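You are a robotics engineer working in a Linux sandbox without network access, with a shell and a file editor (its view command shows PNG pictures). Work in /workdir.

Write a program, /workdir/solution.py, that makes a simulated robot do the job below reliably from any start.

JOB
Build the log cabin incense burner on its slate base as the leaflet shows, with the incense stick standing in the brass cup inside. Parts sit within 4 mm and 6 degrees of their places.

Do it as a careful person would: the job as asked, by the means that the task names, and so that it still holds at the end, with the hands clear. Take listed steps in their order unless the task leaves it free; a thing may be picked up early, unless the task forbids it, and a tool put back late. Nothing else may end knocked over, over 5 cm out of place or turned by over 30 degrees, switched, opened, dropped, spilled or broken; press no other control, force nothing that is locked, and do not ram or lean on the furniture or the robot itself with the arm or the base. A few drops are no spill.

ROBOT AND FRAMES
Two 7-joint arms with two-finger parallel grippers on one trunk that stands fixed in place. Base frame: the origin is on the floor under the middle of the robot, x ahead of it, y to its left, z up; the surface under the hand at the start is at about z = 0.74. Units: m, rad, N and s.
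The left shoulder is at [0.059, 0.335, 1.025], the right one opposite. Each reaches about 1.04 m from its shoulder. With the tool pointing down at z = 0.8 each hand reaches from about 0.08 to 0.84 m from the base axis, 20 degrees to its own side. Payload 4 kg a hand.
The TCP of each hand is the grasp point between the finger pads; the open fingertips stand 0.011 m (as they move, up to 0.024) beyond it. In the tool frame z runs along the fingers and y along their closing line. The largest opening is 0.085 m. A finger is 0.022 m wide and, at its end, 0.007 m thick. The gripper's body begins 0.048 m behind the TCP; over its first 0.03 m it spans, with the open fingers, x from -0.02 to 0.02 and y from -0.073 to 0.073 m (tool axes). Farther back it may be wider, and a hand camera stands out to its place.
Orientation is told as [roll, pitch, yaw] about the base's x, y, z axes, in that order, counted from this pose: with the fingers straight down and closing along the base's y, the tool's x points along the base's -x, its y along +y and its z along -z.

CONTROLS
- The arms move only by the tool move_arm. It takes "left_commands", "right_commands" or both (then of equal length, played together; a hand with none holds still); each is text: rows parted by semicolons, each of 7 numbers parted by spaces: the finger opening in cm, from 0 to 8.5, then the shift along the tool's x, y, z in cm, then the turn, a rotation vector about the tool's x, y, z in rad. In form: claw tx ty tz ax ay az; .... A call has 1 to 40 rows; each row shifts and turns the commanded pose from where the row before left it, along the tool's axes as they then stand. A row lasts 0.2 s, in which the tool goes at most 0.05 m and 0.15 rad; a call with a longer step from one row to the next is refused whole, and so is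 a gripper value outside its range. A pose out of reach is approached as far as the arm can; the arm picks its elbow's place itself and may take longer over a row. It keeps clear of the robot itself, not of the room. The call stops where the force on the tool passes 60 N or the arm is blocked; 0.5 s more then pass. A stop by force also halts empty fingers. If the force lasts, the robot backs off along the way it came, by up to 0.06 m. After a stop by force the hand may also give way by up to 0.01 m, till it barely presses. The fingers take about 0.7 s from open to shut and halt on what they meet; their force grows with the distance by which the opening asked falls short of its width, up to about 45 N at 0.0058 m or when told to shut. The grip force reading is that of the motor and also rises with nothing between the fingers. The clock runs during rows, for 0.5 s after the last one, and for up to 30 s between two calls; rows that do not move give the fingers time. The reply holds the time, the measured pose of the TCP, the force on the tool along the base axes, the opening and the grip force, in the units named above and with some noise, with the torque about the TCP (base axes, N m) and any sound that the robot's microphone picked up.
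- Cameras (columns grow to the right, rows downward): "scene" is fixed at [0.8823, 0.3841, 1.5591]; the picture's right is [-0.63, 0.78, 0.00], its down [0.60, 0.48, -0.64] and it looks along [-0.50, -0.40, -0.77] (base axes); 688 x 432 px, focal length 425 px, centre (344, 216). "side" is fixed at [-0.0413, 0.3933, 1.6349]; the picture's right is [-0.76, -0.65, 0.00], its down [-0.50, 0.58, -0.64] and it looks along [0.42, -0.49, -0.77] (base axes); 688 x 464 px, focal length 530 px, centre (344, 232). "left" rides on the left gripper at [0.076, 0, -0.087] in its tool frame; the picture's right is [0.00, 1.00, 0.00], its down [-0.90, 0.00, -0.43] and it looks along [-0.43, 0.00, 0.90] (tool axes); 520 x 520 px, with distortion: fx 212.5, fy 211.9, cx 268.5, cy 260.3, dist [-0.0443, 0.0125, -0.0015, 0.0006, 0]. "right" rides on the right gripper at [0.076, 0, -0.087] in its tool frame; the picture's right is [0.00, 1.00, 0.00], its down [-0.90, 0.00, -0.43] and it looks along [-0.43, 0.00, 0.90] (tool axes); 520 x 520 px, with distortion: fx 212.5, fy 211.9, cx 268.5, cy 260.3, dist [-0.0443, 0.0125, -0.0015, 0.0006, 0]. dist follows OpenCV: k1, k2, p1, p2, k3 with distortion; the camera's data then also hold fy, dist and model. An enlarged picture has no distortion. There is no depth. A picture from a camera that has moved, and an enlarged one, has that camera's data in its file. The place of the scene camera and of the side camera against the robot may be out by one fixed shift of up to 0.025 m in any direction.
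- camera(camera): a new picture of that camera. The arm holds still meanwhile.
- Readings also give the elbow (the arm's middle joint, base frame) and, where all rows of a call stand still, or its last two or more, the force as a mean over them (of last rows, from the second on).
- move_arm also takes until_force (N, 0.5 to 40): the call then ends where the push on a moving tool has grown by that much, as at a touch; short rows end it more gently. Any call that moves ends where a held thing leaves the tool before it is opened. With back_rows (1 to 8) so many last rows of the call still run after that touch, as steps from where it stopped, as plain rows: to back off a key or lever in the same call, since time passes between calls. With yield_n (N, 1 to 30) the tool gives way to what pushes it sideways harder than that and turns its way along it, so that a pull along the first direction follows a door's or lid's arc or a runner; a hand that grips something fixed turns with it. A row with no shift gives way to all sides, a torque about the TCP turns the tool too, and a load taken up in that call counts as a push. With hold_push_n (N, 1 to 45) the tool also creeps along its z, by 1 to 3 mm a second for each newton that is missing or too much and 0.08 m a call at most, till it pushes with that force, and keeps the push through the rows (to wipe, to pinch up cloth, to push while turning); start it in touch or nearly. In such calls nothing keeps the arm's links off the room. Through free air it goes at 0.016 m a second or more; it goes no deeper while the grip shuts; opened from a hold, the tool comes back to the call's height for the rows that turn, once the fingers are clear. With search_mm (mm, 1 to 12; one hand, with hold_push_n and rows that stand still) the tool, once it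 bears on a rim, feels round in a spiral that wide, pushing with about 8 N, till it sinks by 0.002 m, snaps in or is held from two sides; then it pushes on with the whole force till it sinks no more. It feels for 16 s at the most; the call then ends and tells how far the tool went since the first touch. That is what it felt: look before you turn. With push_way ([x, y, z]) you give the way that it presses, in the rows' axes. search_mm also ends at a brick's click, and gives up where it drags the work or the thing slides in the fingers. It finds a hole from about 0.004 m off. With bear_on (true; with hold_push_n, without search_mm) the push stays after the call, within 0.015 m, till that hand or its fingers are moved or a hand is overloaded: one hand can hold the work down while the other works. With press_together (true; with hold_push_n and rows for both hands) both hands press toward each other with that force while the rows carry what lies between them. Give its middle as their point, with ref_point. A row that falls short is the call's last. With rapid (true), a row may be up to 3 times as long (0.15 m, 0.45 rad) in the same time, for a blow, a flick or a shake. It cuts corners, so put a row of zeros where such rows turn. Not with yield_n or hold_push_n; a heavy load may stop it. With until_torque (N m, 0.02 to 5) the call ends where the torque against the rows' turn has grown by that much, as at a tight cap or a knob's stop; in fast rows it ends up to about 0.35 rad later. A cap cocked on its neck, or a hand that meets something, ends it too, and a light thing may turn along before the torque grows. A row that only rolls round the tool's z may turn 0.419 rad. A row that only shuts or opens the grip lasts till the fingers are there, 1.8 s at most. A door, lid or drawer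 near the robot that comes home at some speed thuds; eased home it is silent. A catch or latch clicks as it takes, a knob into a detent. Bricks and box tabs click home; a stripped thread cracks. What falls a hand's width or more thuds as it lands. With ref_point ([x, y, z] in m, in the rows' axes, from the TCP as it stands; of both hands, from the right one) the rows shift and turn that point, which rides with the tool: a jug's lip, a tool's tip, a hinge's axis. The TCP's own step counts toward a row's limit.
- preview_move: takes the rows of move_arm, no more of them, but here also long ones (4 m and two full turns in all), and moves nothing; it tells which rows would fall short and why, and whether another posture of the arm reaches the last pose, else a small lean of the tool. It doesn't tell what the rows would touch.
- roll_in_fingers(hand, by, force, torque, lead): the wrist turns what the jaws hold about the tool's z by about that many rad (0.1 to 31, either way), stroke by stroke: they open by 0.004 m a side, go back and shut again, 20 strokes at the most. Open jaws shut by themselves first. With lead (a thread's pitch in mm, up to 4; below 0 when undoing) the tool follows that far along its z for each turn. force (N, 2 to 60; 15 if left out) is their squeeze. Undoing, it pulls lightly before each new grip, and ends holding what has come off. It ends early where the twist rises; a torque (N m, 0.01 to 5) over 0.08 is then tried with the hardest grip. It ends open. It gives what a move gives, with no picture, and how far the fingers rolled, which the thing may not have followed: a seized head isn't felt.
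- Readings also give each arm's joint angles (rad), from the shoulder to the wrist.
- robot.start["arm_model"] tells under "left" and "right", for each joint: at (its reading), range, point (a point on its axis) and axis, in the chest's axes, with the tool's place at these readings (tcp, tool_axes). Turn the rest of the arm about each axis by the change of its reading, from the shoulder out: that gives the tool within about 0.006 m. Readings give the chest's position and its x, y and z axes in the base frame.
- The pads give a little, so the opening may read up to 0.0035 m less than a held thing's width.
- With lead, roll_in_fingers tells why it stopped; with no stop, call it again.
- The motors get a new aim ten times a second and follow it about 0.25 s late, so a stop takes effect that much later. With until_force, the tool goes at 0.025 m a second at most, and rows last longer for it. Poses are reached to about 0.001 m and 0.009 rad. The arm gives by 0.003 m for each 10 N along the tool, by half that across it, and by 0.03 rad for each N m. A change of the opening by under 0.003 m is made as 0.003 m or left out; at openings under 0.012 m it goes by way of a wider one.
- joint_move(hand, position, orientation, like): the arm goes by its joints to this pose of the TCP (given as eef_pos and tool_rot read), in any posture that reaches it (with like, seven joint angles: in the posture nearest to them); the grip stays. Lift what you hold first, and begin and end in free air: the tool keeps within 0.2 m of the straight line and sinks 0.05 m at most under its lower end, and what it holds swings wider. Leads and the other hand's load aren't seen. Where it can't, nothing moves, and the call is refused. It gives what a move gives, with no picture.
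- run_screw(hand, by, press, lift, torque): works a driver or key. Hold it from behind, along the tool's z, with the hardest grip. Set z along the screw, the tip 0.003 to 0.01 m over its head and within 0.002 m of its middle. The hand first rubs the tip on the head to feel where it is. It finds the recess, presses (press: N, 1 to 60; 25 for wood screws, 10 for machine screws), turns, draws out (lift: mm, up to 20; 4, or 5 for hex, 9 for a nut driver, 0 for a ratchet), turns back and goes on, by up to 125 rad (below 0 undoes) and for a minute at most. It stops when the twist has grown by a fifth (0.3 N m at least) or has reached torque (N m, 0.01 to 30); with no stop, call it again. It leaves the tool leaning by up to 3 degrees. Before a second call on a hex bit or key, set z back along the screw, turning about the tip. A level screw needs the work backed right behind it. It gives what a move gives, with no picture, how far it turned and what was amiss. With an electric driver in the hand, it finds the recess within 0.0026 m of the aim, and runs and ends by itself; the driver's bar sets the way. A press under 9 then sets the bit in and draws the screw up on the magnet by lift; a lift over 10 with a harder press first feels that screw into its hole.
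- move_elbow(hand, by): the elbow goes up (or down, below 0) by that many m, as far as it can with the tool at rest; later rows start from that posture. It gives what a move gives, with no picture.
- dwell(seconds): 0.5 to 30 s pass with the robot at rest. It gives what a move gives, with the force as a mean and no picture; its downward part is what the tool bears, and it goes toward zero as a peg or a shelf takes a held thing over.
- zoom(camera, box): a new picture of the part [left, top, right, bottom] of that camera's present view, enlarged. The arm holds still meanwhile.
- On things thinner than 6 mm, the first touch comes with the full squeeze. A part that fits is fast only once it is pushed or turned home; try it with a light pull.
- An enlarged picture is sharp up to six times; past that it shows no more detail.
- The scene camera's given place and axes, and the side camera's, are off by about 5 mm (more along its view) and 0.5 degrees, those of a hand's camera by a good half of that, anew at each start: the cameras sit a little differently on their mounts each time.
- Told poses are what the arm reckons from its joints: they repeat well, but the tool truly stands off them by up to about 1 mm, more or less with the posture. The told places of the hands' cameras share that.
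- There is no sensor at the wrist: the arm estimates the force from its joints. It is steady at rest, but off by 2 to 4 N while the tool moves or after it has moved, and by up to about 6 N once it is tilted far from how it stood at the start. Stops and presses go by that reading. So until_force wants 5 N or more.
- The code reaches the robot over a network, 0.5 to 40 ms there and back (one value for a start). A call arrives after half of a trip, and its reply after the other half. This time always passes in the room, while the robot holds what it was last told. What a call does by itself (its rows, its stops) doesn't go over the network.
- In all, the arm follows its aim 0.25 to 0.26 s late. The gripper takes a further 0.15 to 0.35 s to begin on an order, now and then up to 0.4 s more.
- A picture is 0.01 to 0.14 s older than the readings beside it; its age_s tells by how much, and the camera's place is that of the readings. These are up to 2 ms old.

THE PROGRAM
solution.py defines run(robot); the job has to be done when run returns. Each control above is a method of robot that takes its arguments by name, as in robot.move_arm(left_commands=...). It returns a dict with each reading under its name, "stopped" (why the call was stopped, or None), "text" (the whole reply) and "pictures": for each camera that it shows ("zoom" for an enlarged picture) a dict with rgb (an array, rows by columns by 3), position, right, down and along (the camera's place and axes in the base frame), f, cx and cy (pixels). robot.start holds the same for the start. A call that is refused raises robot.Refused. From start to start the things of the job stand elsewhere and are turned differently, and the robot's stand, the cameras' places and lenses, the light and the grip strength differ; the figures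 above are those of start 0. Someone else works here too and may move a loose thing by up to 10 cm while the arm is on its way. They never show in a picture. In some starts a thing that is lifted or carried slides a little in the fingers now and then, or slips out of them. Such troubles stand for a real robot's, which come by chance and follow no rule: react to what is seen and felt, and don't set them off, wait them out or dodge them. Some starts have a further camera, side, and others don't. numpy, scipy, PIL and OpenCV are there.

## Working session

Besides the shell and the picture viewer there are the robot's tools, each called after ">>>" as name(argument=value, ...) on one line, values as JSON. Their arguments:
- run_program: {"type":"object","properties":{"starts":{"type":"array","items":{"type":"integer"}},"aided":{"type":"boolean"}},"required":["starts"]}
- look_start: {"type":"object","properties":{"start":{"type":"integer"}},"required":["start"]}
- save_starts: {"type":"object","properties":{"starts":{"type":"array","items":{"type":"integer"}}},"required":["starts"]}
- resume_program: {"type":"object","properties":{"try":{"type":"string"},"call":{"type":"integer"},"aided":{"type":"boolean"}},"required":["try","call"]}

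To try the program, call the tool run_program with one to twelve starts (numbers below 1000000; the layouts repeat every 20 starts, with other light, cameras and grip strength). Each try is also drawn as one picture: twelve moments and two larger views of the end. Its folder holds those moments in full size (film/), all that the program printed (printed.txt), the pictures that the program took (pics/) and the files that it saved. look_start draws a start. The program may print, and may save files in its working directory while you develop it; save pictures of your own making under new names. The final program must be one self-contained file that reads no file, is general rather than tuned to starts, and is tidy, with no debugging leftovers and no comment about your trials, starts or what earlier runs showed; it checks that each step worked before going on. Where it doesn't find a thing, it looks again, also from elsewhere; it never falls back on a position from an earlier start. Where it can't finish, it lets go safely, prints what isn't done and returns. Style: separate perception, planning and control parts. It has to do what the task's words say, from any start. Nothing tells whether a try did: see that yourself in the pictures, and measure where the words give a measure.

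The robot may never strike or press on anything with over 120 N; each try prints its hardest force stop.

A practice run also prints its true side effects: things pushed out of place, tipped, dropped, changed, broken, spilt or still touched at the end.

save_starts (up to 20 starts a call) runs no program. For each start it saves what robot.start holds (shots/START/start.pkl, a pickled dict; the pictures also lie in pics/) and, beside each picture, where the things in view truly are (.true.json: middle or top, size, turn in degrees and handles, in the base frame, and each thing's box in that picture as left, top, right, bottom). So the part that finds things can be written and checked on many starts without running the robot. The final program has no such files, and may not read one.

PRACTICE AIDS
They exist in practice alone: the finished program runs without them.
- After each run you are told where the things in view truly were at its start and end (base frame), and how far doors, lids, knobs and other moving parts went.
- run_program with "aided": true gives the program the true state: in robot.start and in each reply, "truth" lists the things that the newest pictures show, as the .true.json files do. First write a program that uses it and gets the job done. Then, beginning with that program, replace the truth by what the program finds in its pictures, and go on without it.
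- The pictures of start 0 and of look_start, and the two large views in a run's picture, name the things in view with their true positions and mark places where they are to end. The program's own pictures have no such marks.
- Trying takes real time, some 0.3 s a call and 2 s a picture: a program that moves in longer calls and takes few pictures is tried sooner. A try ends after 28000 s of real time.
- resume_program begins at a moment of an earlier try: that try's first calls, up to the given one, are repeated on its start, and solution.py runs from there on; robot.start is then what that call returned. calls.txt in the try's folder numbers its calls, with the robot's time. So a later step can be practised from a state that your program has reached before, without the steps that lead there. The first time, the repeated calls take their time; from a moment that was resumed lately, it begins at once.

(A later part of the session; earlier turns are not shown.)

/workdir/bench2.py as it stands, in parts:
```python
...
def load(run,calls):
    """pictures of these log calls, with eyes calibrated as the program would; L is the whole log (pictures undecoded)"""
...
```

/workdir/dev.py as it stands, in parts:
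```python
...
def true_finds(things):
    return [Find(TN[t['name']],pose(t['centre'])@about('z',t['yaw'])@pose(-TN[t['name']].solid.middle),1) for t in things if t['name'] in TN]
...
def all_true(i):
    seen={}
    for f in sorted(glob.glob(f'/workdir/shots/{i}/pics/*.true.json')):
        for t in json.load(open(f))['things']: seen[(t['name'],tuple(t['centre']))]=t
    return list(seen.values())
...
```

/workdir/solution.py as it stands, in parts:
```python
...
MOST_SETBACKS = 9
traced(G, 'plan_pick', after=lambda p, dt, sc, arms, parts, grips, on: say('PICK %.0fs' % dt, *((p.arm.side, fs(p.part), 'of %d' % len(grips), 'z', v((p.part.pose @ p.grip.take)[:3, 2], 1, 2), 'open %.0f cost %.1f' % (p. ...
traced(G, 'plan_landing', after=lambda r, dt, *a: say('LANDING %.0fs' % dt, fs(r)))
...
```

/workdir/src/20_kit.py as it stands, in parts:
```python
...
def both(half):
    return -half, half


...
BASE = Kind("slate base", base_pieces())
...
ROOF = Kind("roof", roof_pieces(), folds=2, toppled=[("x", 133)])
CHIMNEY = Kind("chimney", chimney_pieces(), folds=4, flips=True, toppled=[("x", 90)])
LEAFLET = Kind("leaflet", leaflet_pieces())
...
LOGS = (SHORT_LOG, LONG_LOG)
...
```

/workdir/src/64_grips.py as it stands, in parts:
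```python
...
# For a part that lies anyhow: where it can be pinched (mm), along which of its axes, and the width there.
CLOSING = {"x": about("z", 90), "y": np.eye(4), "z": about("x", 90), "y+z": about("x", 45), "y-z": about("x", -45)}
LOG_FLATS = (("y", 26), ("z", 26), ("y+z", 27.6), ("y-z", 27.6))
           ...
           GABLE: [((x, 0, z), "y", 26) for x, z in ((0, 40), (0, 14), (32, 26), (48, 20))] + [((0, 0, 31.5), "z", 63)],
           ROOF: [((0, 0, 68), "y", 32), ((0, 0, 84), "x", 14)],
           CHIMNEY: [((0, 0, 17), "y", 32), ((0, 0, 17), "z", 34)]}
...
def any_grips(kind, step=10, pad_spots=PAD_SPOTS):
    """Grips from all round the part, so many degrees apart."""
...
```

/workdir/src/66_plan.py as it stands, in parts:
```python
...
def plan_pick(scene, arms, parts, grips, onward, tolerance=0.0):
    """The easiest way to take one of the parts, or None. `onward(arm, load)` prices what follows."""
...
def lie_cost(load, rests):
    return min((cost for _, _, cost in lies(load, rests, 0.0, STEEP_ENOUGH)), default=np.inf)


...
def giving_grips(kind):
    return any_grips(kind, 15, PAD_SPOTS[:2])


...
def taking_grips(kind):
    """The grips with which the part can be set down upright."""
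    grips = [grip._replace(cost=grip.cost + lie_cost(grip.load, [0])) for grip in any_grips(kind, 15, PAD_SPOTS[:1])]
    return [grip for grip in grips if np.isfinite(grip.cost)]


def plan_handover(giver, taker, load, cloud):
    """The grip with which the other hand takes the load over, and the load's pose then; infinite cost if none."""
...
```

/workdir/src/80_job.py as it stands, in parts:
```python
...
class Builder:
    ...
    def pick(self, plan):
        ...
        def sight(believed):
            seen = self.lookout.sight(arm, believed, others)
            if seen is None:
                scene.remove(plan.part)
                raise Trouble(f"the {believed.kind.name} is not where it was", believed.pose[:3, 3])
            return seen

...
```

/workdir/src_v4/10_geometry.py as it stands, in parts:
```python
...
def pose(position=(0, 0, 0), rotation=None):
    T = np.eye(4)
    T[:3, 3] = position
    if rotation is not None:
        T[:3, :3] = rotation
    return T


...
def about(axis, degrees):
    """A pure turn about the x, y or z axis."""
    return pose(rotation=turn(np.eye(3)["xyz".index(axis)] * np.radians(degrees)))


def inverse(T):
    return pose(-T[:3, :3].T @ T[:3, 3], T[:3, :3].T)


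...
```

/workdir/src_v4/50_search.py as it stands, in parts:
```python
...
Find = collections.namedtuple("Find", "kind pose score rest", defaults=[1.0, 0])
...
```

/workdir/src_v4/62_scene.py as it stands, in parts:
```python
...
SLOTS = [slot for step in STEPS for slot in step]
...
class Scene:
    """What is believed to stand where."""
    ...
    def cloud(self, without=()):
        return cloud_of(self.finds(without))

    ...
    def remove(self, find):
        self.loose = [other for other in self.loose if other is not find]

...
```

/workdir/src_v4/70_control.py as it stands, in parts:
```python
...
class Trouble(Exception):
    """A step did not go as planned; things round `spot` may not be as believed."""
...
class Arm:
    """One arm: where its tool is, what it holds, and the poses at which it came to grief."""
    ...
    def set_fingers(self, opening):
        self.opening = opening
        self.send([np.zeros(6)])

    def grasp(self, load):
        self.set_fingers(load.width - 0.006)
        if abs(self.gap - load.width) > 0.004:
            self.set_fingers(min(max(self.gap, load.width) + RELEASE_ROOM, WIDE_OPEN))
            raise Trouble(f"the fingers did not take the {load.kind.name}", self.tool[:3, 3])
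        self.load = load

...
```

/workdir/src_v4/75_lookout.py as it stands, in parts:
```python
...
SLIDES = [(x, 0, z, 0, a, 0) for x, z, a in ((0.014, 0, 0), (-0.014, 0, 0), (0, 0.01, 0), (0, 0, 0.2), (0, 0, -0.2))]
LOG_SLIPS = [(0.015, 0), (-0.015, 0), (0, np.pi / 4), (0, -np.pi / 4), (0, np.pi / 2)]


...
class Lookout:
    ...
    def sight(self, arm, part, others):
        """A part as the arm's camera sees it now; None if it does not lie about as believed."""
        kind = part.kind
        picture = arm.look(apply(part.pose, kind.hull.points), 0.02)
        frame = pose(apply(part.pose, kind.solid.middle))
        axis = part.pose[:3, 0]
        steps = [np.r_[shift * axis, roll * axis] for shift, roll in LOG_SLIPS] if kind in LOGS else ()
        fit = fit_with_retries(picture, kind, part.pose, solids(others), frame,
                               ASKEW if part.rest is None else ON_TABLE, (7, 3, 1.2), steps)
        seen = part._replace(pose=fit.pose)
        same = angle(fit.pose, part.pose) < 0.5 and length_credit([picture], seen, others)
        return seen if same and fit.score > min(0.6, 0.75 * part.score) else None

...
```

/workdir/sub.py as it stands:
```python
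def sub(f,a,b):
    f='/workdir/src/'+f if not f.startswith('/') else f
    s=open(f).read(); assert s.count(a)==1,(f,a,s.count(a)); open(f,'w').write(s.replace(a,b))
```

>>> run_program(starts=[22,25,28,39,35,31], aided=true)

```text
start 22: the program ran to its end; ended at 333 s after 215 calls; force stops 0; side effects: none; picture: runs/016_start22/film.png
truly, at the start (base frame, m): slate base middle [0.502, 0.068, 0.754], turned 114.0 degrees; incense stick middle [0.566, -0.104, 0.755], turned 27.0 degrees; short notched log middle [0.35, -0.152, 0.753], turned 9.0 degrees; long notched log middle [0.275, 0.296, 0.753], turned -100.0 degrees; short notched log middle [0.313, -0.227, 0.753], turned -1.0 degrees; long notched log middle [0.338, 0.351, 0.753], turned -94.0 degrees; short notched log middle [0.34, -0.27, 0.753], turned 0.0 degrees; long notched log middle [0.399, 0.356, 0.753], turned -93.0 degrees; short notched log middle [0.303, -0.438, 0.753], turned 78.0 degrees; long notched log middle [0.46, 0.357, 0.753], turned -84.0 degrees; cabin gable middle [0.521, 0.347, 0.772], turned -89.0 degrees; cabin gable middle [0.58, 0.432, 0.772], turned -93.0 degrees; cabin doorway middle [0.271, 0.117, 0.768], turned -101.0 degrees; cabin roof middle [0.556, -0.284, 0.786], turned -103.0 degrees; stone chimney middle [0.315, -0.046, 0.757], turned -165.0 degrees
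truly, at the end (base frame, m): slate base middle [0.502, 0.068, 0.754], turned 114.0 degrees; incense stick middle [0.49, 0.062, 0.774], turned 80.0 degrees; short notched log middle [0.519, -0.001, 0.769], turned 24.0 degrees; long notched log middle [0.445, 0.043, 0.782], turned -65.0 degrees; short notched log middle [0.52, -0.001, 0.795], turned 24.0 degrees; long notched log middle [0.393, 0.182, 0.754], turned -164.0 degrees; short notched log middle [0.461, 0.126, 0.795], turned 24.0 degrees; long notched log middle [0.536, 0.083, 0.782], turned 115.0 degrees; short notched log middle [0.461, 0.127, 0.769], turned 24.0 degrees; long notched log middle [0.536, 0.083, 0.808], turned -65.0 degrees; cabin gable middle [0.521, 0.347, 0.772], turned -89.0 degrees; cabin gable middle [0.58, 0.432, 0.772], turned -93.0 degrees; cabin doorway middle [0.271, 0.117, 0.768], turned -101.0 degrees; cabin roof middle [0.556, -0.284, 0.786], turned -103.0 degrees; stone chimney middle [0.315, -0.046, 0.757], turned -165.0 degrees; log cabin leaflet middle [0.8, 0.125, 0.873], turned -91.0 degrees
the short log slipped out of the fingers; looking again
the long log slipped out of the fingers; looking again
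ge
    or plan_pick(scene, arms, parts, giving_grips(kind), by_both_hands, tolerance=2.5)
       ~~~~~~~~~^^^^^^^^^^^^^^^^^^^^^^^^^^^^^^^^^^^^^^^^^^^^^^^^^^^^^^^^^^^^^^^^^^^^^^
  File "solution.py", line 2124, in new
    if after: after(r, time.process_time() - t, *a, **k)
              ~~~~~^^^^^^^^^^^^^^^^^^^^^^^^^^^^^^^^^^^^^
TypeError: <lambda>() got an unexpected keyword argument 'tolerance'

END t=333 real=601 cpu=81 calls=215

start 25: the program ran to its end; ended at 2140 s after 1078 calls; force stops 0; side effects: none; picture: runs/016_start25/film.png
truly, at the start (base frame, m): slate base middle [0.538, -0.089, 0.754], turned -92.0 degrees; incense stick middle [0.299, 0.088, 0.755], turned 25.0 degrees; short notched log middle [0.334, -0.138, 0.753], turned 165.0 degrees; long notched log middle [0.291, 0.252, 0.753], turned -84.0 degrees; short notched log middle [0.329, -0.248, 0.753], turned -11.0 degrees; long notched log middle [0.342, 0.23, 0.753], turned -90.0 degrees; short notched log middle [0.273, -0.461, 0.753], turned -100.0 degrees; long notched log middle [0.41, 0.232, 0.753], turned -89.0 degrees; short notched log middle [0.38, -0.452, 0.753], turned 90.0 degrees; long notched log middle [0.462, 0.219, 0.753], turned -90.0 degrees; cabin gable middle [0.533, 0.267, 0.772], turned -93.0 degrees; cabin gable middle [0.604, 0.181, 0.772], turned 111.0 degrees; cabin doorway middle [0.235, 0.255, 0.768], turned 92.0 degrees; cabin roof middle [0.544, -0.361, 0.786], turned -100.0 degrees; stone chimney middle [0.382, -0.055, 0.757], turned -67.0 degrees; log cabin leaflet middle [0.787, 0.063, 0.873], turned -84.0 degrees
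truly, at the end (base frame, m): slate base middle [0.538, -0.089, 0.754], turned -92.0 degrees; incense stick middle [0.552, -0.089, 0.774], turned 101.0 degrees; short notched log middle [0.555, -0.019, 0.769], turned 178.0 degrees; long notched log middle [0.291, 0.252, 0.753], turned -84.0 degrees; short notched log middle [0.55, -0.159, 0.769], turned -2.0 degrees; long notched log middle [0.342, 0.23, 0.753], turned -90.0 degrees; short notched log middle [0.273, -0.461, 0.753], turned -100.0 degrees; long notched log middle [0.41, 0.232, 0.753], turned -89.0 degrees; short notched log middle [0.38, -0.452, 0.753], turned 90.0 degrees; long notched log middle [0.503, -0.088, 0.782], turned -92.0 degrees; cabin gable middle [0.533, 0.267, 0.772], turned -93.0 degrees; cabin gable middle [0.604, 0.181, 0.772], turned 111.0 degrees; cabin doorway middle [0.235, 0.255, 0.768], turned 92.0 degrees; cabin roof middle [0.544, -0.361, 0.786], turned -100.0 degrees; stone chimney middle [0.382, -0.055, 0.757], turned -67.0 degrees
the long log is not where it was; looking again
the long log is not where it was; looking again
the long log is not where it was; looking again
the long log is not where it was; looking again
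the long log is not where it was; looking again
the long log is not where it was; looking again
the long log is not where it was; looking again
the long log is not where it was; looking again
the long log is not where it was; looking again
the long log is not where it was; looking again
the long log is not where it was; looking again
the long log is not where it was; looking again
the long log is not where it was; looking again
the long log is not where it was; looking again
the long log is not where it was; looking again
the long log is not where it was; looking again
the long log is not where it was; looking again
the long log is not where it was; looking again
the long log is not where it was; looking again
the long log is not where it was; looking again
the long log is not where it was; looking again
the long log is not where it was; looking again
the long log is not where it was; looking again
the long log is not where it was; looking again
the long log is not where it was; looking again
the long log is not where it was; looking again
the long log is not where it was; looking again
the long log is not where it was; looking again
the long log is not where it was; looking again
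the long log is not where it was; looking again
the long log is not where it was; looking again
the long log is not where it was; looking again
the long log is not where it was; looking again
the long log is not where it was; looking again
stopped: too much has gone wrong
not done: long log, short log, short log, long log, long log, doorway, gable, gable, roof, chimney
END t=2140 real=3495 cpu=953 calls=1078

start 28: the program ran to its end; ended at 360 s after 216 calls; force stops 0; side effects: none; picture: runs/016_start28/film.png
truly, at the start (base frame, m): slate base middle [0.664, -0.098, 0.754], turned -89.0 degrees; incense stick middle [0.369, 0.088, 0.755], turned -26.0 degrees; short notched log middle [0.44, -0.24, 0.753], turned 0.0 degrees; long notched log middle [0.359, 0.292, 0.753], turned -94.0 degrees; short notched log middle [0.384, -0.468, 0.753], turned -105.0 degrees; long notched log middle [0.427, 0.212, 0.753], turned -94.0 degrees; short notched log middle [0.462, -0.338, 0.753], turned -162.0 degrees; long notched log middle [0.421, -0.072, 0.753], turned -157.0 degrees; short notched log middle [0.522, -0.484, 0.753], turned 115.0 degrees; long notched log middle [0.584, 0.114, 0.753], turned 170.0 degrees; cabin gable middle [0.677, 0.264, 0.772], turned 23.0 degrees; cabin gable middle [0.737, 0.128, 0.772], turned -99.0 degrees; cabin doorway middle [0.433, 0.078, 0.768], turned -162.0 degrees; cabin roof middle [0.673, -0.361, 0.786], turned -87.0 degrees; stone chimney middle [0.436, -0.182, 0.757], turned -74.0 degrees
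truly, at the end (base frame, m): slate base middle [0.664, -0.098, 0.754], turned -89.0 degrees; incense stick middle [0.678, -0.098, 0.774], turned -33.0 degrees; short notched log middle [0.677, -0.027, 0.769], turned 1.0 degrees; long notched log middle [0.359, 0.292, 0.753], turned -94.0 degrees; short notched log middle [0.384, -0.468, 0.753], turned -105.0 degrees; long notched log middle [0.427, 0.212, 0.753], turned -94.0 degrees; short notched log middle [0.462, -0.338, 0.753], turned -162.0 degrees; long notched log middle [0.628, -0.097, 0.782], turned 91.0 degrees; short notched log middle [0.679, -0.167, 0.769], turned -179.0 degrees; long notched log middle [0.708, 0.048, 0.764], turned -36.0 degrees; cabin gable middle [0.677, 0.264, 0.772], turned 23.0 degrees; cabin gable middle [0.737, 0.128, 0.772], turned -99.0 degrees; cabin doorway middle [0.433, 0.078, 0.768], turned -162.0 degrees; cabin roof middle [0.673, -0.361, 0.786], turned -87.0 degrees; stone chimney middle [0.436, -0.182, 0.757], turned -74.0 degrees; log cabin leaflet middle [0.89, 0.013, 0.873], turned -92.0 degrees
the incense stick slipped out of the fingers; looking again
the long log slipped out of the fingers; looking again
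the long log slipped out of the fingers; looking again
ge
    or plan_pick(scene, arms, parts, giving_grips(kind), by_both_hands, tolerance=2.5)
       ~~~~~~~~~^^^^^^^^^^^^^^^^^^^^^^^^^^^^^^^^^^^^^^^^^^^^^^^^^^^^^^^^^^^^^^^^^^^^^^
  File "solution.py", line 2124, in new
    if after: after(r, time.process_time() - t, *a, **k)
              ~~~~~^^^^^^^^^^^^^^^^^^^^^^^^^^^^^^^^^^^^^
TypeError: <lambda>() got an unexpected keyword argument 'tolerance'

END t=360 real=614 cpu=96 calls=216

start 39: the program ran to its end; ended at 368 s after 237 calls; force stops 0; side effects: none; picture: runs/016_start39/film.png
truly, at the start (base frame, m): slate base middle [0.605, -0.034, 0.754], turned -92.0 degrees; incense stick middle [0.447, -0.074, 0.755], turned 63.0 degrees; short notched log middle [0.417, -0.193, 0.753], turned -1.0 degrees; long notched log middle [0.372, 0.297, 0.753], turned -94.0 degrees; short notched log middle [0.435, -0.26, 0.753], turned -9.0 degrees; long notched log middle [0.444, 0.334, 0.753], turned -100.0 degrees; short notched log middle [0.479, -0.336, 0.753], turned 16.0 degrees; long notched log middle [0.522, 0.281, 0.753], turned -91.0 degrees; short notched log middle [0.543, -0.503, 0.753], turned -142.0 degrees; long notched log middle [0.566, 0.28, 0.753], turned -90.0 degrees; cabin gable middle [0.744, 0.185, 0.772], turned 66.0 degrees; cabin gable middle [0.683, 0.337, 0.772], turned 4.0 degrees; cabin doorway middle [0.428, 0.136, 0.768], turned -33.0 degrees; cabin roof middle [0.692, -0.288, 0.786], turned -89.0 degrees; stone chimney middle [0.447, 0.068, 0.757], turned 31.0 degrees
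truly, at the end (base frame, m): slate base middle [0.605, -0.034, 0.754], turned -92.0 degrees; incense stick middle [0.619, -0.035, 0.774], turned 85.0 degrees; short notched log middle [0.622, 0.035, 0.769], turned -3.0 degrees; long notched log middle [0.669, -0.037, 0.782], turned -92.0 degrees; short notched log middle [0.617, -0.105, 0.795], turned -2.0 degrees; long notched log middle [0.569, -0.033, 0.782], turned -92.0 degrees; short notched log middle [0.524, -0.17, 0.754], turned -10.0 degrees; long notched log middle [0.522, 0.281, 0.753], turned -91.0 degrees; short notched log middle [0.616, -0.105, 0.769], turned 177.0 degrees; long notched log middle [0.566, 0.28, 0.753], turned -90.0 degrees; cabin gable middle [0.744, 0.185, 0.772], turned 66.0 degrees; cabin gable middle [0.683, 0.337, 0.772], turned 4.0 degrees; cabin doorway middle [0.428, 0.136, 0.768], turned -33.0 degrees; cabin roof middle [0.694, -0.289, 0.786], turned -90.0 degrees; stone chimney middle [0.447, 0.068, 0.757], turned 31.0 degrees; log cabin leaflet middle [0.904, -0.023, 0.873], turned -92.0 degrees
the incense stick slipped out of the fingers; looking again
the short log slipped out of the fingers; looking again
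the short log slipped out of the fingers; looking again
the long log slipped out of the fingers; looking again
ge
    or plan_pick(scene, arms, parts, giving_grips(kind), by_both_hands, tolerance=2.5)
       ~~~~~~~~~^^^^^^^^^^^^^^^^^^^^^^^^^^^^^^^^^^^^^^^^^^^^^^^^^^^^^^^^^^^^^^^^^^^^^^
  File "solution.py", line 2124, in new
    if after: after(r, time.process_time() - t, *a, **k)
              ~~~~~^^^^^^^^^^^^^^^^^^^^^^^^^^^^^^^^^^^^^
TypeError: <lambda>() got an unexpected keyword argument 'tolerance'

END t=368 real=634 cpu=81 calls=237

start 35: the program ran to its end; ended at 712 s after 434 calls; force stops 0; side effects: none; picture: runs/016_start35/film.png
truly, at the start (base frame, m): slate base middle [0.53, -0.046, 0.754], turned 179.0 degrees; incense stick middle [0.31, -0.037, 0.755], turned 82.0 degrees; short notched log middle [0.524, -0.239, 0.753], turned -166.0 degrees; long notched log middle [0.28, 0.23, 0.753], turned -90.0 degrees; short notched log middle [0.337, -0.324, 0.753], turned 1.0 degrees; long notched log middle [0.229, 0.229, 0.753], turned 90.0 degrees; short notched log middle [0.316, -0.368, 0.753], turned 0.0 degrees; long notched log middle [0.402, 0.183, 0.753], turned -94.0 degrees; short notched log middle [0.445, -0.491, 0.753], turned 67.0 degrees; long notched log middle [0.345, 0.256, 0.753], turned 93.0 degrees; cabin gable middle [0.465, 0.214, 0.772], turned 84.0 degrees; cabin gable middle [0.611, 0.267, 0.772], turned 39.0 degrees; cabin doorway middle [0.29, -0.186, 0.768], turned -35.0 degrees; cabin roof middle [0.648, -0.382, 0.786], turned -1.0 degrees; stone chimney middle [0.341, -0.121, 0.757], turned 126.0 degrees; log cabin leaflet middle [0.78, -0.056, 0.873], turned -85.0 degrees
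truly, at the end (base frame, m): slate base middle [0.53, -0.045, 0.754], turned 179.0 degrees; incense stick middle [0.53, -0.059, 0.774], turned 116.0 degrees; short notched log middle [0.46, -0.057, 0.769], turned -91.0 degrees; long notched log middle [0.529, -0.108, 0.782], turned 178.0 degrees; short notched log middle [0.461, -0.055, 0.795], turned 88.0 degrees; long notched log middle [0.532, -0.008, 0.782], turned -1.0 degrees; short notched log middle [0.601, -0.059, 0.795], turned 89.0 degrees; long notched log middle [0.529, -0.107, 0.808], turned 178.0 degrees; short notched log middle [0.6, -0.06, 0.769], turned 89.0 degrees; long notched log middle [0.532, -0.007, 0.808], turned 178.0 degrees; cabin gable middle [0.461, -0.054, 0.84], turned 88.0 degrees; cabin gable middle [0.6, -0.058, 0.84], turned -91.0 degrees; cabin doorway middle [0.532, 0.022, 0.784], turned 179.0 degrees; cabin roof middle [0.539, -0.237, 0.775], turned -1.0 degrees; stone chimney middle [0.341, -0.121, 0.757], turned 126.0 degrees; log cabin leaflet middle [0.78, -0.056, 0.873], turned -85.0 degrees
the short log slipped out of the fingers; looking again
the long log slipped out of the fingers; looking again
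the gable slipped out of the fingers; looking again
the roof slipped out of the fingers; looking again
ge
    or plan_pick(scene, arms, parts, giving_grips(kind), by_both_hands, tolerance=2.5)
       ~~~~~~~~~^^^^^^^^^^^^^^^^^^^^^^^^^^^^^^^^^^^^^^^^^^^^^^^^^^^^^^^^^^^^^^^^^^^^^^
  File "solution.py", line 2124, in new
    if after: after(r, time.process_time() - t, *a, **k)
              ~~~~~^^^^^^^^^^^^^^^^^^^^^^^^^^^^^^^^^^^^^
TypeError: <lambda>() got an unexpected keyword argument 'tolerance'

END t=712 real=1271 cpu=179 calls=434

start 31: the program ran to its end; ended at 98 s after 55 calls; force stops 0; side effects: none; picture: runs/016_start31/film.png
truly, at the start (base frame, m): slate base middle [0.574, -0.065, 0.754], turned 87.0 degrees; incense stick middle [0.427, -0.117, 0.755], turned 24.0 degrees; short notched log middle [0.479, -0.227, 0.753], turned 10.0 degrees; long notched log middle [0.377, 0.227, 0.753], turned -92.0 degrees; short notched log middle [0.419, -0.294, 0.753], turned 7.0 degrees; long notched log middle [0.442, 0.254, 0.753], turned -96.0 degrees; short notched log middle [0.489, -0.403, 0.753], turned 2.0 degrees; long notched log middle [0.509, 0.239, 0.753], turned -97.0 degrees; short notched log middle [0.444, -0.48, 0.753], turned 171.0 degrees; long notched log middle [0.61, 0.2, 0.753], turned -86.0 degrees; cabin gable middle [0.704, 0.158, 0.772], turned 73.0 degrees; cabin gable middle [0.735, -0.015, 0.772], turned 66.0 degrees; cabin doorway middle [0.396, 0.014, 0.768], turned 34.0 degrees; cabin roof middle [0.706, -0.387, 0.786], turned 168.0 degrees; stone chimney middle [0.338, -0.063, 0.757], turned 105.0 degrees
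truly, at the end (base frame, m): slate base middle [0.574, -0.065, 0.754], turned 87.0 degrees; incense stick middle [0.54, -0.093, 0.763], turned -11.0 degrees; short notched log middle [0.479, -0.227, 0.753], turned 10.0 degrees; long notched log middle [0.377, 0.227, 0.753], turned -92.0 degrees; short notched log middle [0.419, -0.294, 0.753], turned 7.0 degrees; long notched log middle [0.442, 0.254, 0.753], turned -96.0 degrees; short notched log middle [0.489, -0.403, 0.753], turned 2.0 degrees; long notched log middle [0.509, 0.239, 0.753], turned -97.0 degrees; short notched log middle [0.444, -0.48, 0.753], turned 171.0 degrees; long notched log middle [0.61, 0.2, 0.753], turned -86.0 degrees; cabin gable middle [0.704, 0.158, 0.772], turned 73.0 degrees; cabin gable middle [0.735, -0.015, 0.772], turned 66.0 degrees; cabin doorway middle [0.396, 0.014, 0.768], turned 34.0 degrees; cabin roof middle [0.706, -0.387, 0.786], turned 168.0 degrees; stone chimney middle [0.338, -0.063, 0.757], turned 105.0 degrees; log cabin leaflet middle [0.902, -0.041, 0.873], turned -87.0 degrees
the incense stick slipped out of the fingers; looking again
ge
    or plan_pick(scene, arms, parts, giving_grips(kind), by_both_hands, tolerance=2.5)
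       ~~~~~~~~~^^^^^^^^^^^^^^^^^^^^^^^^^^^^^^^^^^^^^^^^^^^^^^^^^^^^^^^^^^^^^^^^^^^^^^
  File "solution.py", line 2124, in new
    if after: after(r, time.process_time() - t, *a, **k)
              ~~~~~^^^^^^^^^^^^^^^^^^^^^^^^^^^^^^^^^^^^^
TypeError: <lambda>() got an unexpected keyword argument 'tolerance'

END t=98 real=173 cpu=39 calls=55
```

```bash
cd /workdir && sed -i 's/after=lambda p, dt, sc, arms, parts, grips, on: say/after=lambda p, dt, sc, arms, parts, grips, on, **k: say/' x_trace.py && grep -n "search " runs/016_start25/trace.txt | cut -c1-900 | tail -1; awk '/TROUBLE/{n++} n<3' runs/016_start25/trace.txt | tail -32 | cut -c1-200
```

```text
6:  55.5 #30 search 5s roof 0.94 [544 -361 785] r0; gable 0.91 [534 268 771] r0; gable 0.93 [604 181 770] r0; short log 0.91 [274 -461 753] r0; short log 0.90 [335 -139 752] r0; incense stick 0.85 [300 86 755] r0; short log 0.90 [331 -249 752] r0; chimney 0.78 [382 -55 757] r0; short log 0.78 [381 -452 753] r0; long log 0.78 [342 229 753] r0; long log 0.72 [463 218 753] r0; long log 0.70 [291 252 752] r0; long log 0.69 [409 231 752] r0; doorway 0.82 [235 255 768] r0;
 185.9 #123    explain long log 0.67 [411 232 753] r0;
 185.9 #123 INSPECT 7s True long log 0.67 [411 232 753] r0; TRUE long [410 232 753] y-89.0 t0
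 185.9 #123    stray 3s long log -> long log 0.78 [293 251 753] rNone up[0.00 -0.02 1.00];
 201.5 #129    stray 4s long log -> long log 0.79 [291 252 753] rNone up[0.00 0.08 1.00];
 201.5 #129    explain long log 0.79 [291 252 753] r0;
 201.5 #129 INSPECT 7s True long log 0.79 [291 252 753] r0; TRUE long [291 252 753] y-84.0 t0
 201.5 #129 reviewed 30s built 4 missing []
 201.5 #129 PICK 0s left long log 0.67 [411 232 753] r0; of 216 z [-0.00 -0.00 -1.00] open 40 cost 0.9
 211.5 #131    fit fit_with_ret long log s0.76 n473 d [-2.2 0.1 0.1] [0.0 -0.0 -0.9]
 211.5 #131    fit fit_with_ret long log s0.84 n302 d [-1.2 0.0 0.1] [-0.0 0.0 -0.1]
 211.5 #131    fit fit_with_ret long log s0.87 n316 d [-1.5 0.1 0.0] [-0.0 -0.0 -0.7]
 211.5 #131 TROUBLE the long log is not where it was [411 232 753] 79.1s after grasp []
 213.0 #132 REVIEW [411 232]
 222.2 #140    MOVED long log 0.72 [343 229 753] r0;
 222.2 #140    MOVED long log 0.79 [291 252 753] r0;
 222.2 #140    stray 3s long log -> long log 0.77 [411 232 753] rNone up[0.00 0.30 0.95];
 231.5 #146    stray 3s long log -> long log 0.75 [342 229 754] rNone up[0.00 0.47 -0.88];
 231.5 #146    explain long log 0.73 [342 229 753] r0;
 231.5 #146 INSPECT 6s True long log 0.73 [342 229 753] r0; TRUE long [342 230 753] y-90.0 t0
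 231.5 #146    stray 3s long log -> long log 0.81 [410 232 754] rNone up[-0.00 0.75 -0.66];
 246.2 #152    stray 3s long log -> long log 0.73 [411 232 754] rNone up[-0.00 -0.19 0.98];
 246.2 #152    explain long log 0.65 [411 232 753] r0;
 246.2 #152 INSPECT 6s True long log 0.65 [411 232 753] r0; TRUE long [410 232 753] y-89.0 t0
 246.2 #152    stray 3s long log -> long log 0.76 [293 252 755] rNone up[0.00 0.70 -0.72];
 260.6 #158    stray 4s long log -> long log 0.82 [291 252 753] rNone up[0.00 0.05 1.00];
 260.6 #158    explain long log 0.82 [291 252 753] r0;
 260.6 #158 INSPECT 7s True long log 0.82 [291 252 753] r0; TRUE long [291 252 753] y-84.0 t0
 260.6 #158 reviewed 27s built 4 missing []
 260.6 #158 PICK 0s left long log 0.65 [411 232 753] r0; of 216 z [0.00 -0.00 -1.00] open 40 cost 0.9
 270.0 #160    fit fit_with_ret long log s0.74 n468 d [-2.4 -0.1 0.2] [0.0 -0.0 -0.9]
 270.0 #160    fit fit_with_ret long log s0.81 n306 d [-1.3 -0.1 0.1] [-0.0 0.0 -0.2]
 270.0 #160    fit fit_with_ret long log s0.83 n311 d [-1.7 -0.1 0.1] [-0.0 -0.0 -0.7]
```

```bash
cd /workdir && python3 - <<'E'
import pickle,cv2,numpy as np
L=pickle.load(open('runs/016_start25/log.pkl','rb'))[:170]
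pickle.dump(L,open('/tmp/l25.pkl','wb'))
ims=[cv2.imdecode(L[c][2]['pictures']['zoom']['rgb'],1)[...,::-1] for c in (131,150)]
cv2.imwrite('/tmp/m.png',np.hstack([cv2.resize(i,(600,600)) for i in ims]))
E
awk '/#8[0-9] |#9[0-9] |#10[0-9] /' runs/016_start25/trace.txt | grep -v stray | cut -c1-170 | head -30
```

```text
 123.3 #81    fit sight_cabin slate base s0.94 n362 d [0.4 0.0 0.3] [-0.0 -0.0 0.0]
 123.3 #81    explain short log 0.97 [550 -160 770] rNone up[0.00 -0.00 1.00];
 123.3 #81 PICK 0s left long log 0.72 [463 218 753] r0; of 216 z [0.00 0.00 -1.00] open 40 cost 0.5
 127.2 #83    fit fit_with_ret long log s0.89 n446 d [0.5 0.9 0.3] [-0.0 0.0 0.1]
 128.7 #85    fit fit_with_ret long log s0.89 n448 d [0.2 -0.2 0.4] [-0.0 -0.0 -0.1]
 130.5 #86   move left True  left [0.3 0.5 0.1] 0.3deg F [1.0 -0.7 1.7] gap 40.5 sq 0
 132.4 #87   grasp #4 gap 25.8 sq 18
 132.4 #88    fit sight_load long log s0.95 n287 d [0.2 0.4 -0.8] [-0.1 -0.2 0.1]
 132.4 #88    fit sight_load long log s0.95 n284 d [0.2 0.4 -1.0] [-0.1 -0.3 0.1]
 132.4 #88    fit fit_with_ret long log s0.95 n286 d [0.2 0.4 -1.1] [-0.5 -0.4 0.1]
 137.1 #90    fit sight_load long log s0.89 n244 d [0.2 0.1 -0.1] [0.0 -0.1 0.0]
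 137.1 #90    fit sight_load long log s0.89 n245 d [0.1 0.1 -0.2] [0.0 -0.1 0.0]
 137.1 #90    fit fit_with_ret long log s0.89 n245 d [0.2 0.0 -0.3] [0.2 -0.2 0.0]
 137.1 #91    fit sight_cabin slate base s0.94 n319 d [0.7 0.0 -0.4] [0.2 0.1 -0.0]
 138.8 #93    fit sight_load long log s0.89 n185 d [-0.2 0.0 -0.1] [-0.0 -0.2 0.0]
 138.8 #93    fit sight_load long log s0.89 n187 d [-0.2 0.0 -0.2] [-0.0 -0.2 0.0]
 138.8 #93    fit fit_with_ret long log s0.90 n188 d [-0.1 0.0 -0.2] [-0.0 -0.3 0.0]
 138.8 #94    fit sight_cabin slate base s0.95 n300 d [-0.2 0.1 0.0] [0.1 0.1 0.0]
 140.9 #95   move left True  left [-0.7 1.2 -1.7] 0.3deg F [1.2 -0.7 3.0] gap 25.8 sq 19
 143.6 #98    fit sight_cabin slate base s0.94 n412 d [-0.0 0.0 -0.1] [0.1 0.0 0.0]
 143.6 #98    explain long log 0.84 [503 -88 782] rNone up[-0.00 -0.00 1.00];
 143.6 #98 PICK 0s left long log 0.69 [409 231 752] r0; of 216 z [0.00 0.00 -1.00] open 40 cost 1.0
 146.8 #100    fit fit_with_ret long log s0.78 n465 d [2.2 0.6 0.6] [-0.0 0.0 0.7]
 146.8 #100    fit fit_with_ret long log s0.85 n317 d [1.5 0.8 0.5] [-0.0 -0.0 0.8]
 148.5 #102    fit fit_with_ret long log s0.73 n455 d [0.1 0.2 0.4] [0.0 0.0 0.0]
 148.5 #102    fit fit_with_ret long log s0.86 n267 d [-1.7 0.3 0.3] [0.0 -0.0 -0.8]
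 148.5 #102    fit fit_with_ret long log s0.92 n277 d [-0.5 0.3 0.2] [0.0 0.0 0.1]
 148.5 #102 TROUBLE the long log is not where it was [411 231 752] 16.1s after grasp []
 150.1 #103 REVIEW [411 231]
```

View /tmp/m.png

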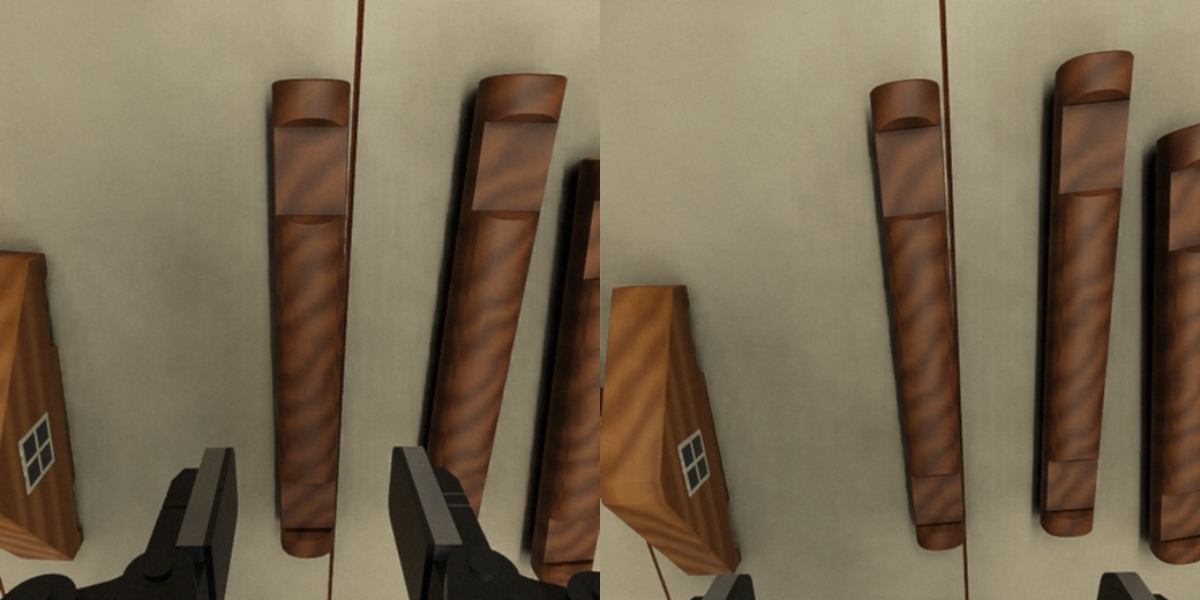

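```bash
cd /workdir && for s in 22 28 39 35 31; do echo == $s; grep "TROUBLE\|DROP\|INSPECT\|HANDOVER\|handed\|LANDING\|PUSH\|PICK.*\(none\|rNone\|r[1-9]\)\|move.*False" runs/016_start$s/trace.txt | grep -v "slipped out\|INSPECT.*incense stick.*t0$" | cut -c1-170; done; grep TROUBLE runs/016_start{22,28,39,35,31}/trace.txt | grep "heard" | cut -c1-220
```

```text
== 22
  99.3 #58 DROP short log row 1 of 2 at [518 -0 802]
 122.1 #74 INSPECT 7s True short log 0.92 [518 -0 769] rNone up[-0.00 -0.00 1.00]; TRUE short [519 -1 769] y24.0 t0
 275.6 #176 DROP long log row 24 of 38 at [402 173 861]
 296.5 #192 INSPECT 7s True long log 0.89 [392 183 753] r2 up[-0.00 0.71 0.71]; TRUE long [393 182 754] y-164.0 t45
 330.3 #212   move left False stopped in row 3 (left hand): the force on the tool changed by as much as was asked; the c left [0.1 0.5 -3.1] 0.4deg F [-1.5 1.8 1.5] gap 2
 332.9 #215 PICK 0s none 216
 332.9 #215 PICK 6s none 12672
== 28
  81.2 #39 DROP incense stick row 20 of 21 at [678 -96 869]
 100.1 #55 INSPECT 2s True incense stick 0.89 [692 -39 764] rNone up[-0.98 0.19 0.02]; TRUE incense [691 -40 763] y44.0 t90
 100.1 #55 PICK 0s none 240
 100.1 #55 PICK 9s right incense stick 0.89 [692 -39 764] rNone up[-0.98 0.19 0.02]; of 23040 z [0.39 -0.54 -0.75] open 28 cost 7.0
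 121.0 #62 LANDING 0s incense stick 1.00 [510 60 755] r0;
 208.9 #133 DROP long log row 27 of 32 at [614 -95 837]
 233.6 #149 INSPECT 8s True long log 0.79 [604 -95 781] rNone up[-0.11 -0.12 0.99]; TRUE long [602 -95 780] y109.0 t10
 251.4 #155 INSPECT 8s True short log 0.90 [679 -167 770] rNone up[0.00 0.00 1.00]; TRUE short [679 -167 769] y-179.0 t0
 266.1 #161 PICK 0s right long log 0.79 [604 -95 781] rNone up[-0.11 -0.12 0.99]; of 216 z [0.14 -0.06 -0.99] open 40 cost 0.6
 302.3 #186 DROP long log row 23 of 31 at [701 -58 862]
 326.8 #203 INSPECT 3s True gable 0.80 [738 130 772] r0; TRUE cabin [737 128 772] y-99.0 t0
 338.6 #209 INSPECT 8s True long log 0.84 [709 50 765] rNone up[0.12 0.99 0.01]; TRUE long [708 48 764] y-36.0 t91
 359.7 #216 PICK 0s none 216
 359.7 #216 PICK 3s none 12672
== 39
  75.0 #38 DROP incense stick row 9 of 13 at [602 -41 831]
  92.7 #54 PICK 0s left incense stick 0.87 [571 -48 784] rNone up[0.00 -0.00 1.00]; of 240 z [0.00 -0.00 -1.00] open 28 cost 0.5
 107.3 #68   move left False stopped in row 3 (left hand): the force on the tool changed by as much as was asked; the c left [0.3 -0.2 -5.7] 0.5deg F [0.2 0.1 1.2] gap 13
 147.8 #101 DROP short log row 8 of 16 at [559 -202 838]
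 169.2 #117 INSPECT 7s True short log 0.91 [524 -171 754] r2 up[0.00 0.71 0.71]; TRUE short [524 -170 754] y-10.0 t45
 222.2 #149 INSPECT 8s True short log 0.91 [616 -106 769] rNone up[0.00 -0.00 1.00]; TRUE short [616 -105 769] y177.0 t0
 276.7 #179 INSPECT 6s True long log 0.86 [448 326 754] r0; TRUE long [449 327 753] y-100.0 t0
 294.2 #185 INSPECT 6s True long log 0.88 [371 296 753] r0; TRUE long [372 297 753] y-94.0 t0
 367.5 #237 PICK 0s none 216
 367.5 #237 PICK 3s none 10280
== 35
  80.6 #44   move left False stopped in row 3 (left hand): the force on the tool changed by as much as was asked; the c left [-0.4 0.1 -5.9] 0.1deg F [-0.9 0.8 0.0] gap 1
 191.2 #128 DROP short log row 28 of 29 at [460 -53 859]
 213.4 #144 INSPECT 8s True short log 0.89 [460 -56 795] rNone up[0.00 -0.00 1.00]; TRUE short [461 -57 795] y89.0 t0
 264.6 #175 DROP long log row 18 of 29 at [468 14 857]
 290.1 #192 INSPECT 6s True long log 0.84 [417 81 753] r0; TRUE None
 307.3 #198 INSPECT 6s True long log 0.76 [398 187 753] r0; TRUE None
 321.6 #204 INSPECT 2s True incense stick 0.88 [530 -58 773] rNone up[0.00 0.00 1.00]; TRUE None
 411.3 #265 DROP gable row 16 of 20 at [461 -36 904]
 432.1 #281 INSPECT 5s True gable 0.86 [460 -20 846] rNone up[0.01 0.00 1.00]; TRUE cabin [462 -19 846] y88.0 t0
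 444.6 #287 INSPECT 6s True long log 0.76 [530 -10 808] rNone up[0.01 0.01 1.00]; TRUE long [532 -8 808] y179.0 t180
 459.7 #293 INSPECT 7s True doorway 0.86 [530 21 784] rNone up[0.01 0.01 1.00]; TRUE cabin [532 21 784] y180.0 t0
 479.2 #300 PICK 0s right gable 0.86 [460 -20 846] rNone up[0.01 0.00 1.00]; of 108 z [-0.00 0.01 -1.00] open 40 cost 0.3
 573.2 #362 DROP roof row 22 of 24 at [532 -56 984]
 596.4 #378 INSPECT 3s False roof 0.22 [541 -204 776] r1 up[-0.00 0.73 -0.68]; TRUE cabin [539 -237 775] y-1.0 t133
 610.2 #384 INSPECT 8s True doorway 0.79 [532 24 784] rNone up[0.01 0.01 1.00]; TRUE cabin [532 22 784] y179.0 t0
 627.2 #390 INSPECT 5s True gable 0.84 [461 -55 841] rNone up[0.01 -0.01 1.00]; TRUE cabin [461 -54 840] y88.0 t0
 637.4 #396 INSPECT 4s True gable 0.71 [601 -58 840] rNone up[0.01 -0.01 1.00]; TRUE cabin [600 -58 840] y-91.0 t0
 648.3 #402 INSPECT 4s True chimney 0.99 [341 -120 756] r0; TRUE stone [341 -121 757] y126.0 t0
 669.0 #416 INSPECT 3s True roof 0.96 [540 -236 775] r1 up[-0.00 0.73 -0.68]; TRUE cabin [539 -237 775] y-1.0 t133
 681.8 #422 INSPECT 5s True gable 0.92 [601 -58 839] rNone up[0.01 -0.01 1.00]; TRUE cabin [600 -58 840] y-91.0 t0
 696.4 #428 INSPECT 8s True doorway 0.83 [532 24 783] rNone up[0.01 0.01 1.00]; TRUE cabin [532 22 784] y179.0 t0
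 711.7 #434 PICK 0s none 12
 711.7 #434 PICK 0s none 252
== 31
  75.1 #38 DROP incense stick row 7 of 11 at [545 -72 830]
  97.7 #55 INSPECT 2s True incense stick 0.82 [540 -94 764] rNone up[0.45 0.89 -0.00]; TRUE incense [540 -93 763] y-11.0 t90
  97.7 #55 PICK 0s none 240
  97.7 #55 PICK 15s none 23040
```

```bash
cd /workdir && export OMP_NUM_THREADS=1 && python3 - <<'E'
from sub import sub
sub('75_lookout.py',"""LOG_SLIPS = [(0.015, 0), (-0.015, 0), (0, np.pi / 4), (0, -np.pi / 4), (0, np.pi / 2)]
""","")
sub('75_lookout.py',"""        axis = part.pose[:3, 0]
        steps = [np.r_[shift * axis, roll * axis] for shift, roll in LOG_SLIPS] if kind in LOGS else ()
""","""        steps = [np.r_[shift * part.pose[:3, 0], 0, 0, 0] for shift in both(0.015)] if kind in LOGS else ()
""")
sub('80_job.py',"""                scene.remove(plan.part)
                raise Trouble(f"the {believed.kind.name} is not""","""                scene.remove(plan.part)
                arm.setbacks.append(believed.pose @ grip.take)
                raise Trouble(f"the {believed.kind.name} is not""")
sub('64_grips.py',"""CLOSING = {"x": about("z", 90), "y": np.eye(4), "z": about("x", 90), "y+z": about("x", 45), "y-z": about("x", -45)}""",
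"""CLOSING = {"x": about("z", 90), "y": np.eye(4), "z": about("x", 90), "y+z": about("x", 45), "y-z": about("x", -45),
           "slope": about("x", 55.3)}""")
sub('64_grips.py',"""ROOF: [((0, 0, 68), "y", 32), ((0, 0, 84), "x", 14)],""","""ROOF: [((0, 0, 68), "y", 32), ((0, 0, 84), "x", 14)] + [((x, 71, 13.5), "slope", 5.2) for x in (-30, 0, 30)],""")
sub('70_control.py',"self.set_fingers(load.width - 0.006)","self.set_fingers(max(load.width - 0.006, 0.0))")
E
cat > t41.py <<'E'
from dev import *
class R: start=pickle.load(open('shots/15/start.pkl','rb'))
arms=[Arm(R,'right'),Arm(R,'left')]; sc=Scene(); T=true_finds(all_true(15)); sc.base=[t for t in T if t.kind is BASE][0].pose; sc.loose=[t for t in T if t.kind in(CHIMNEY,LEAFLET)]; sc.table=np.array([[.205,-.6],[.93,.69]]); sc.built=SLOTS[:12]
kind=ROOF; print(len(any_grips(kind)),len(giving_grips(kind)),len(taking_grips(kind)))
for x,y,yaw in((.54,-.3,-1),(.54,-.3,180),(.54,.25,0),(.54,.25,180),(.4,-.35,60),(.7,-.35,90),(.4,.35,-100)):
    part=Find(kind,pose((x,y,.74))@about('z',yaw)@kind.rests[1],1,1); cloud=sc.cloud(); t=time.time(); msg=''
    p=plan_pick(sc,arms,[part],giving_grips(kind),lambda a,l:plan_handover(a,arms[a is arms[0]],l,cloud).cost,2.5)
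    if p:
        h=plan_handover(p.arm,arms[p.arm is arms[0]],p.grip.load,cloud); A=h.pose@inverse(p.grip.load.held); B=h.pose@h.grip.take
        msg='handover %.1f %s giver at %s z%s taker at %s z%s meet %s'%(p.cost,p.arm.side,np.round(inverse(p.grip.load.held)[:3,3]*1000),np.round(A[:3,2],2),np.round(h.grip.take[:3,3]*1000),np.round(B[:3,2],2),np.round(h.pose[:3,3],2))
    else:
        p=plan_pick(sc,arms,[part],any_grips(kind),lambda a,l:lie_cost(l,[1])); msg='anyhow %s'%(p and p.cost)
    print(x,y,yaw,'%.0fs'%(time.time()-t),msg,flush=True)
E
timeout 550 python3 t41.py; sed -n '1,3p;433,436p' runs/016_start35/calls.txt | cut -c1-150
```

```text
752 228 28
0.54 -0.3 -1 0s handover 3.5 right giver at [ 4. 83.  5.] z[-0.32  0.71 -0.63] taker at [10.  0. 78.] z[ 0.32 -0.71 -0.63] meet [0.45 0.16 0.88]
0.54 -0.3 180 2s handover 3.2 right giver at [-4. 83.  5.] z[-0.01  0.78 -0.63] taker at [-10.   0.  78.] z[ 0.01 -0.78 -0.63] meet [0.41 0.16 0.93]
0.54 0.25 0 2s handover 3.0 right giver at [-4. 83.  5.] z[-0.01  0.78 -0.63] taker at [-10.   0.  78.] z[ 0.01 -0.78 -0.63] meet [0.41 0.16 0.93]
0.54 0.25 180 5s handover 3.8 left giver at [ 4. 83.  5.] z[ 0.32 -0.71 -0.63] taker at [10. -0. 78.] z[-0.32  0.71 -0.63] meet [0.55 0.24 0.88]
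0.4 -0.35 60 3s handover 3.3 right giver at [-4. 83.  5.] z[-0.01  0.78 -0.63] taker at [-10.   0.  78.] z[ 0.01 -0.78 -0.63] meet [0.41 0.16 0.93]
0.7 -0.35 90 0s anyhow None
0.4 0.35 -100 4s handover 4.2 left giver at [-4. 83.  5.] z[ 0.34 -0.7  -0.63] taker at [-10.   0.  78.] z[-0.34  0.7  -0.63] meet [0.42 0.22 0.88]
1 4.8 s move_arm
2 7.2 s move_arm
3 7.2 s zoom
433 711.7 s move_arm
434 711.7 s zoom
```

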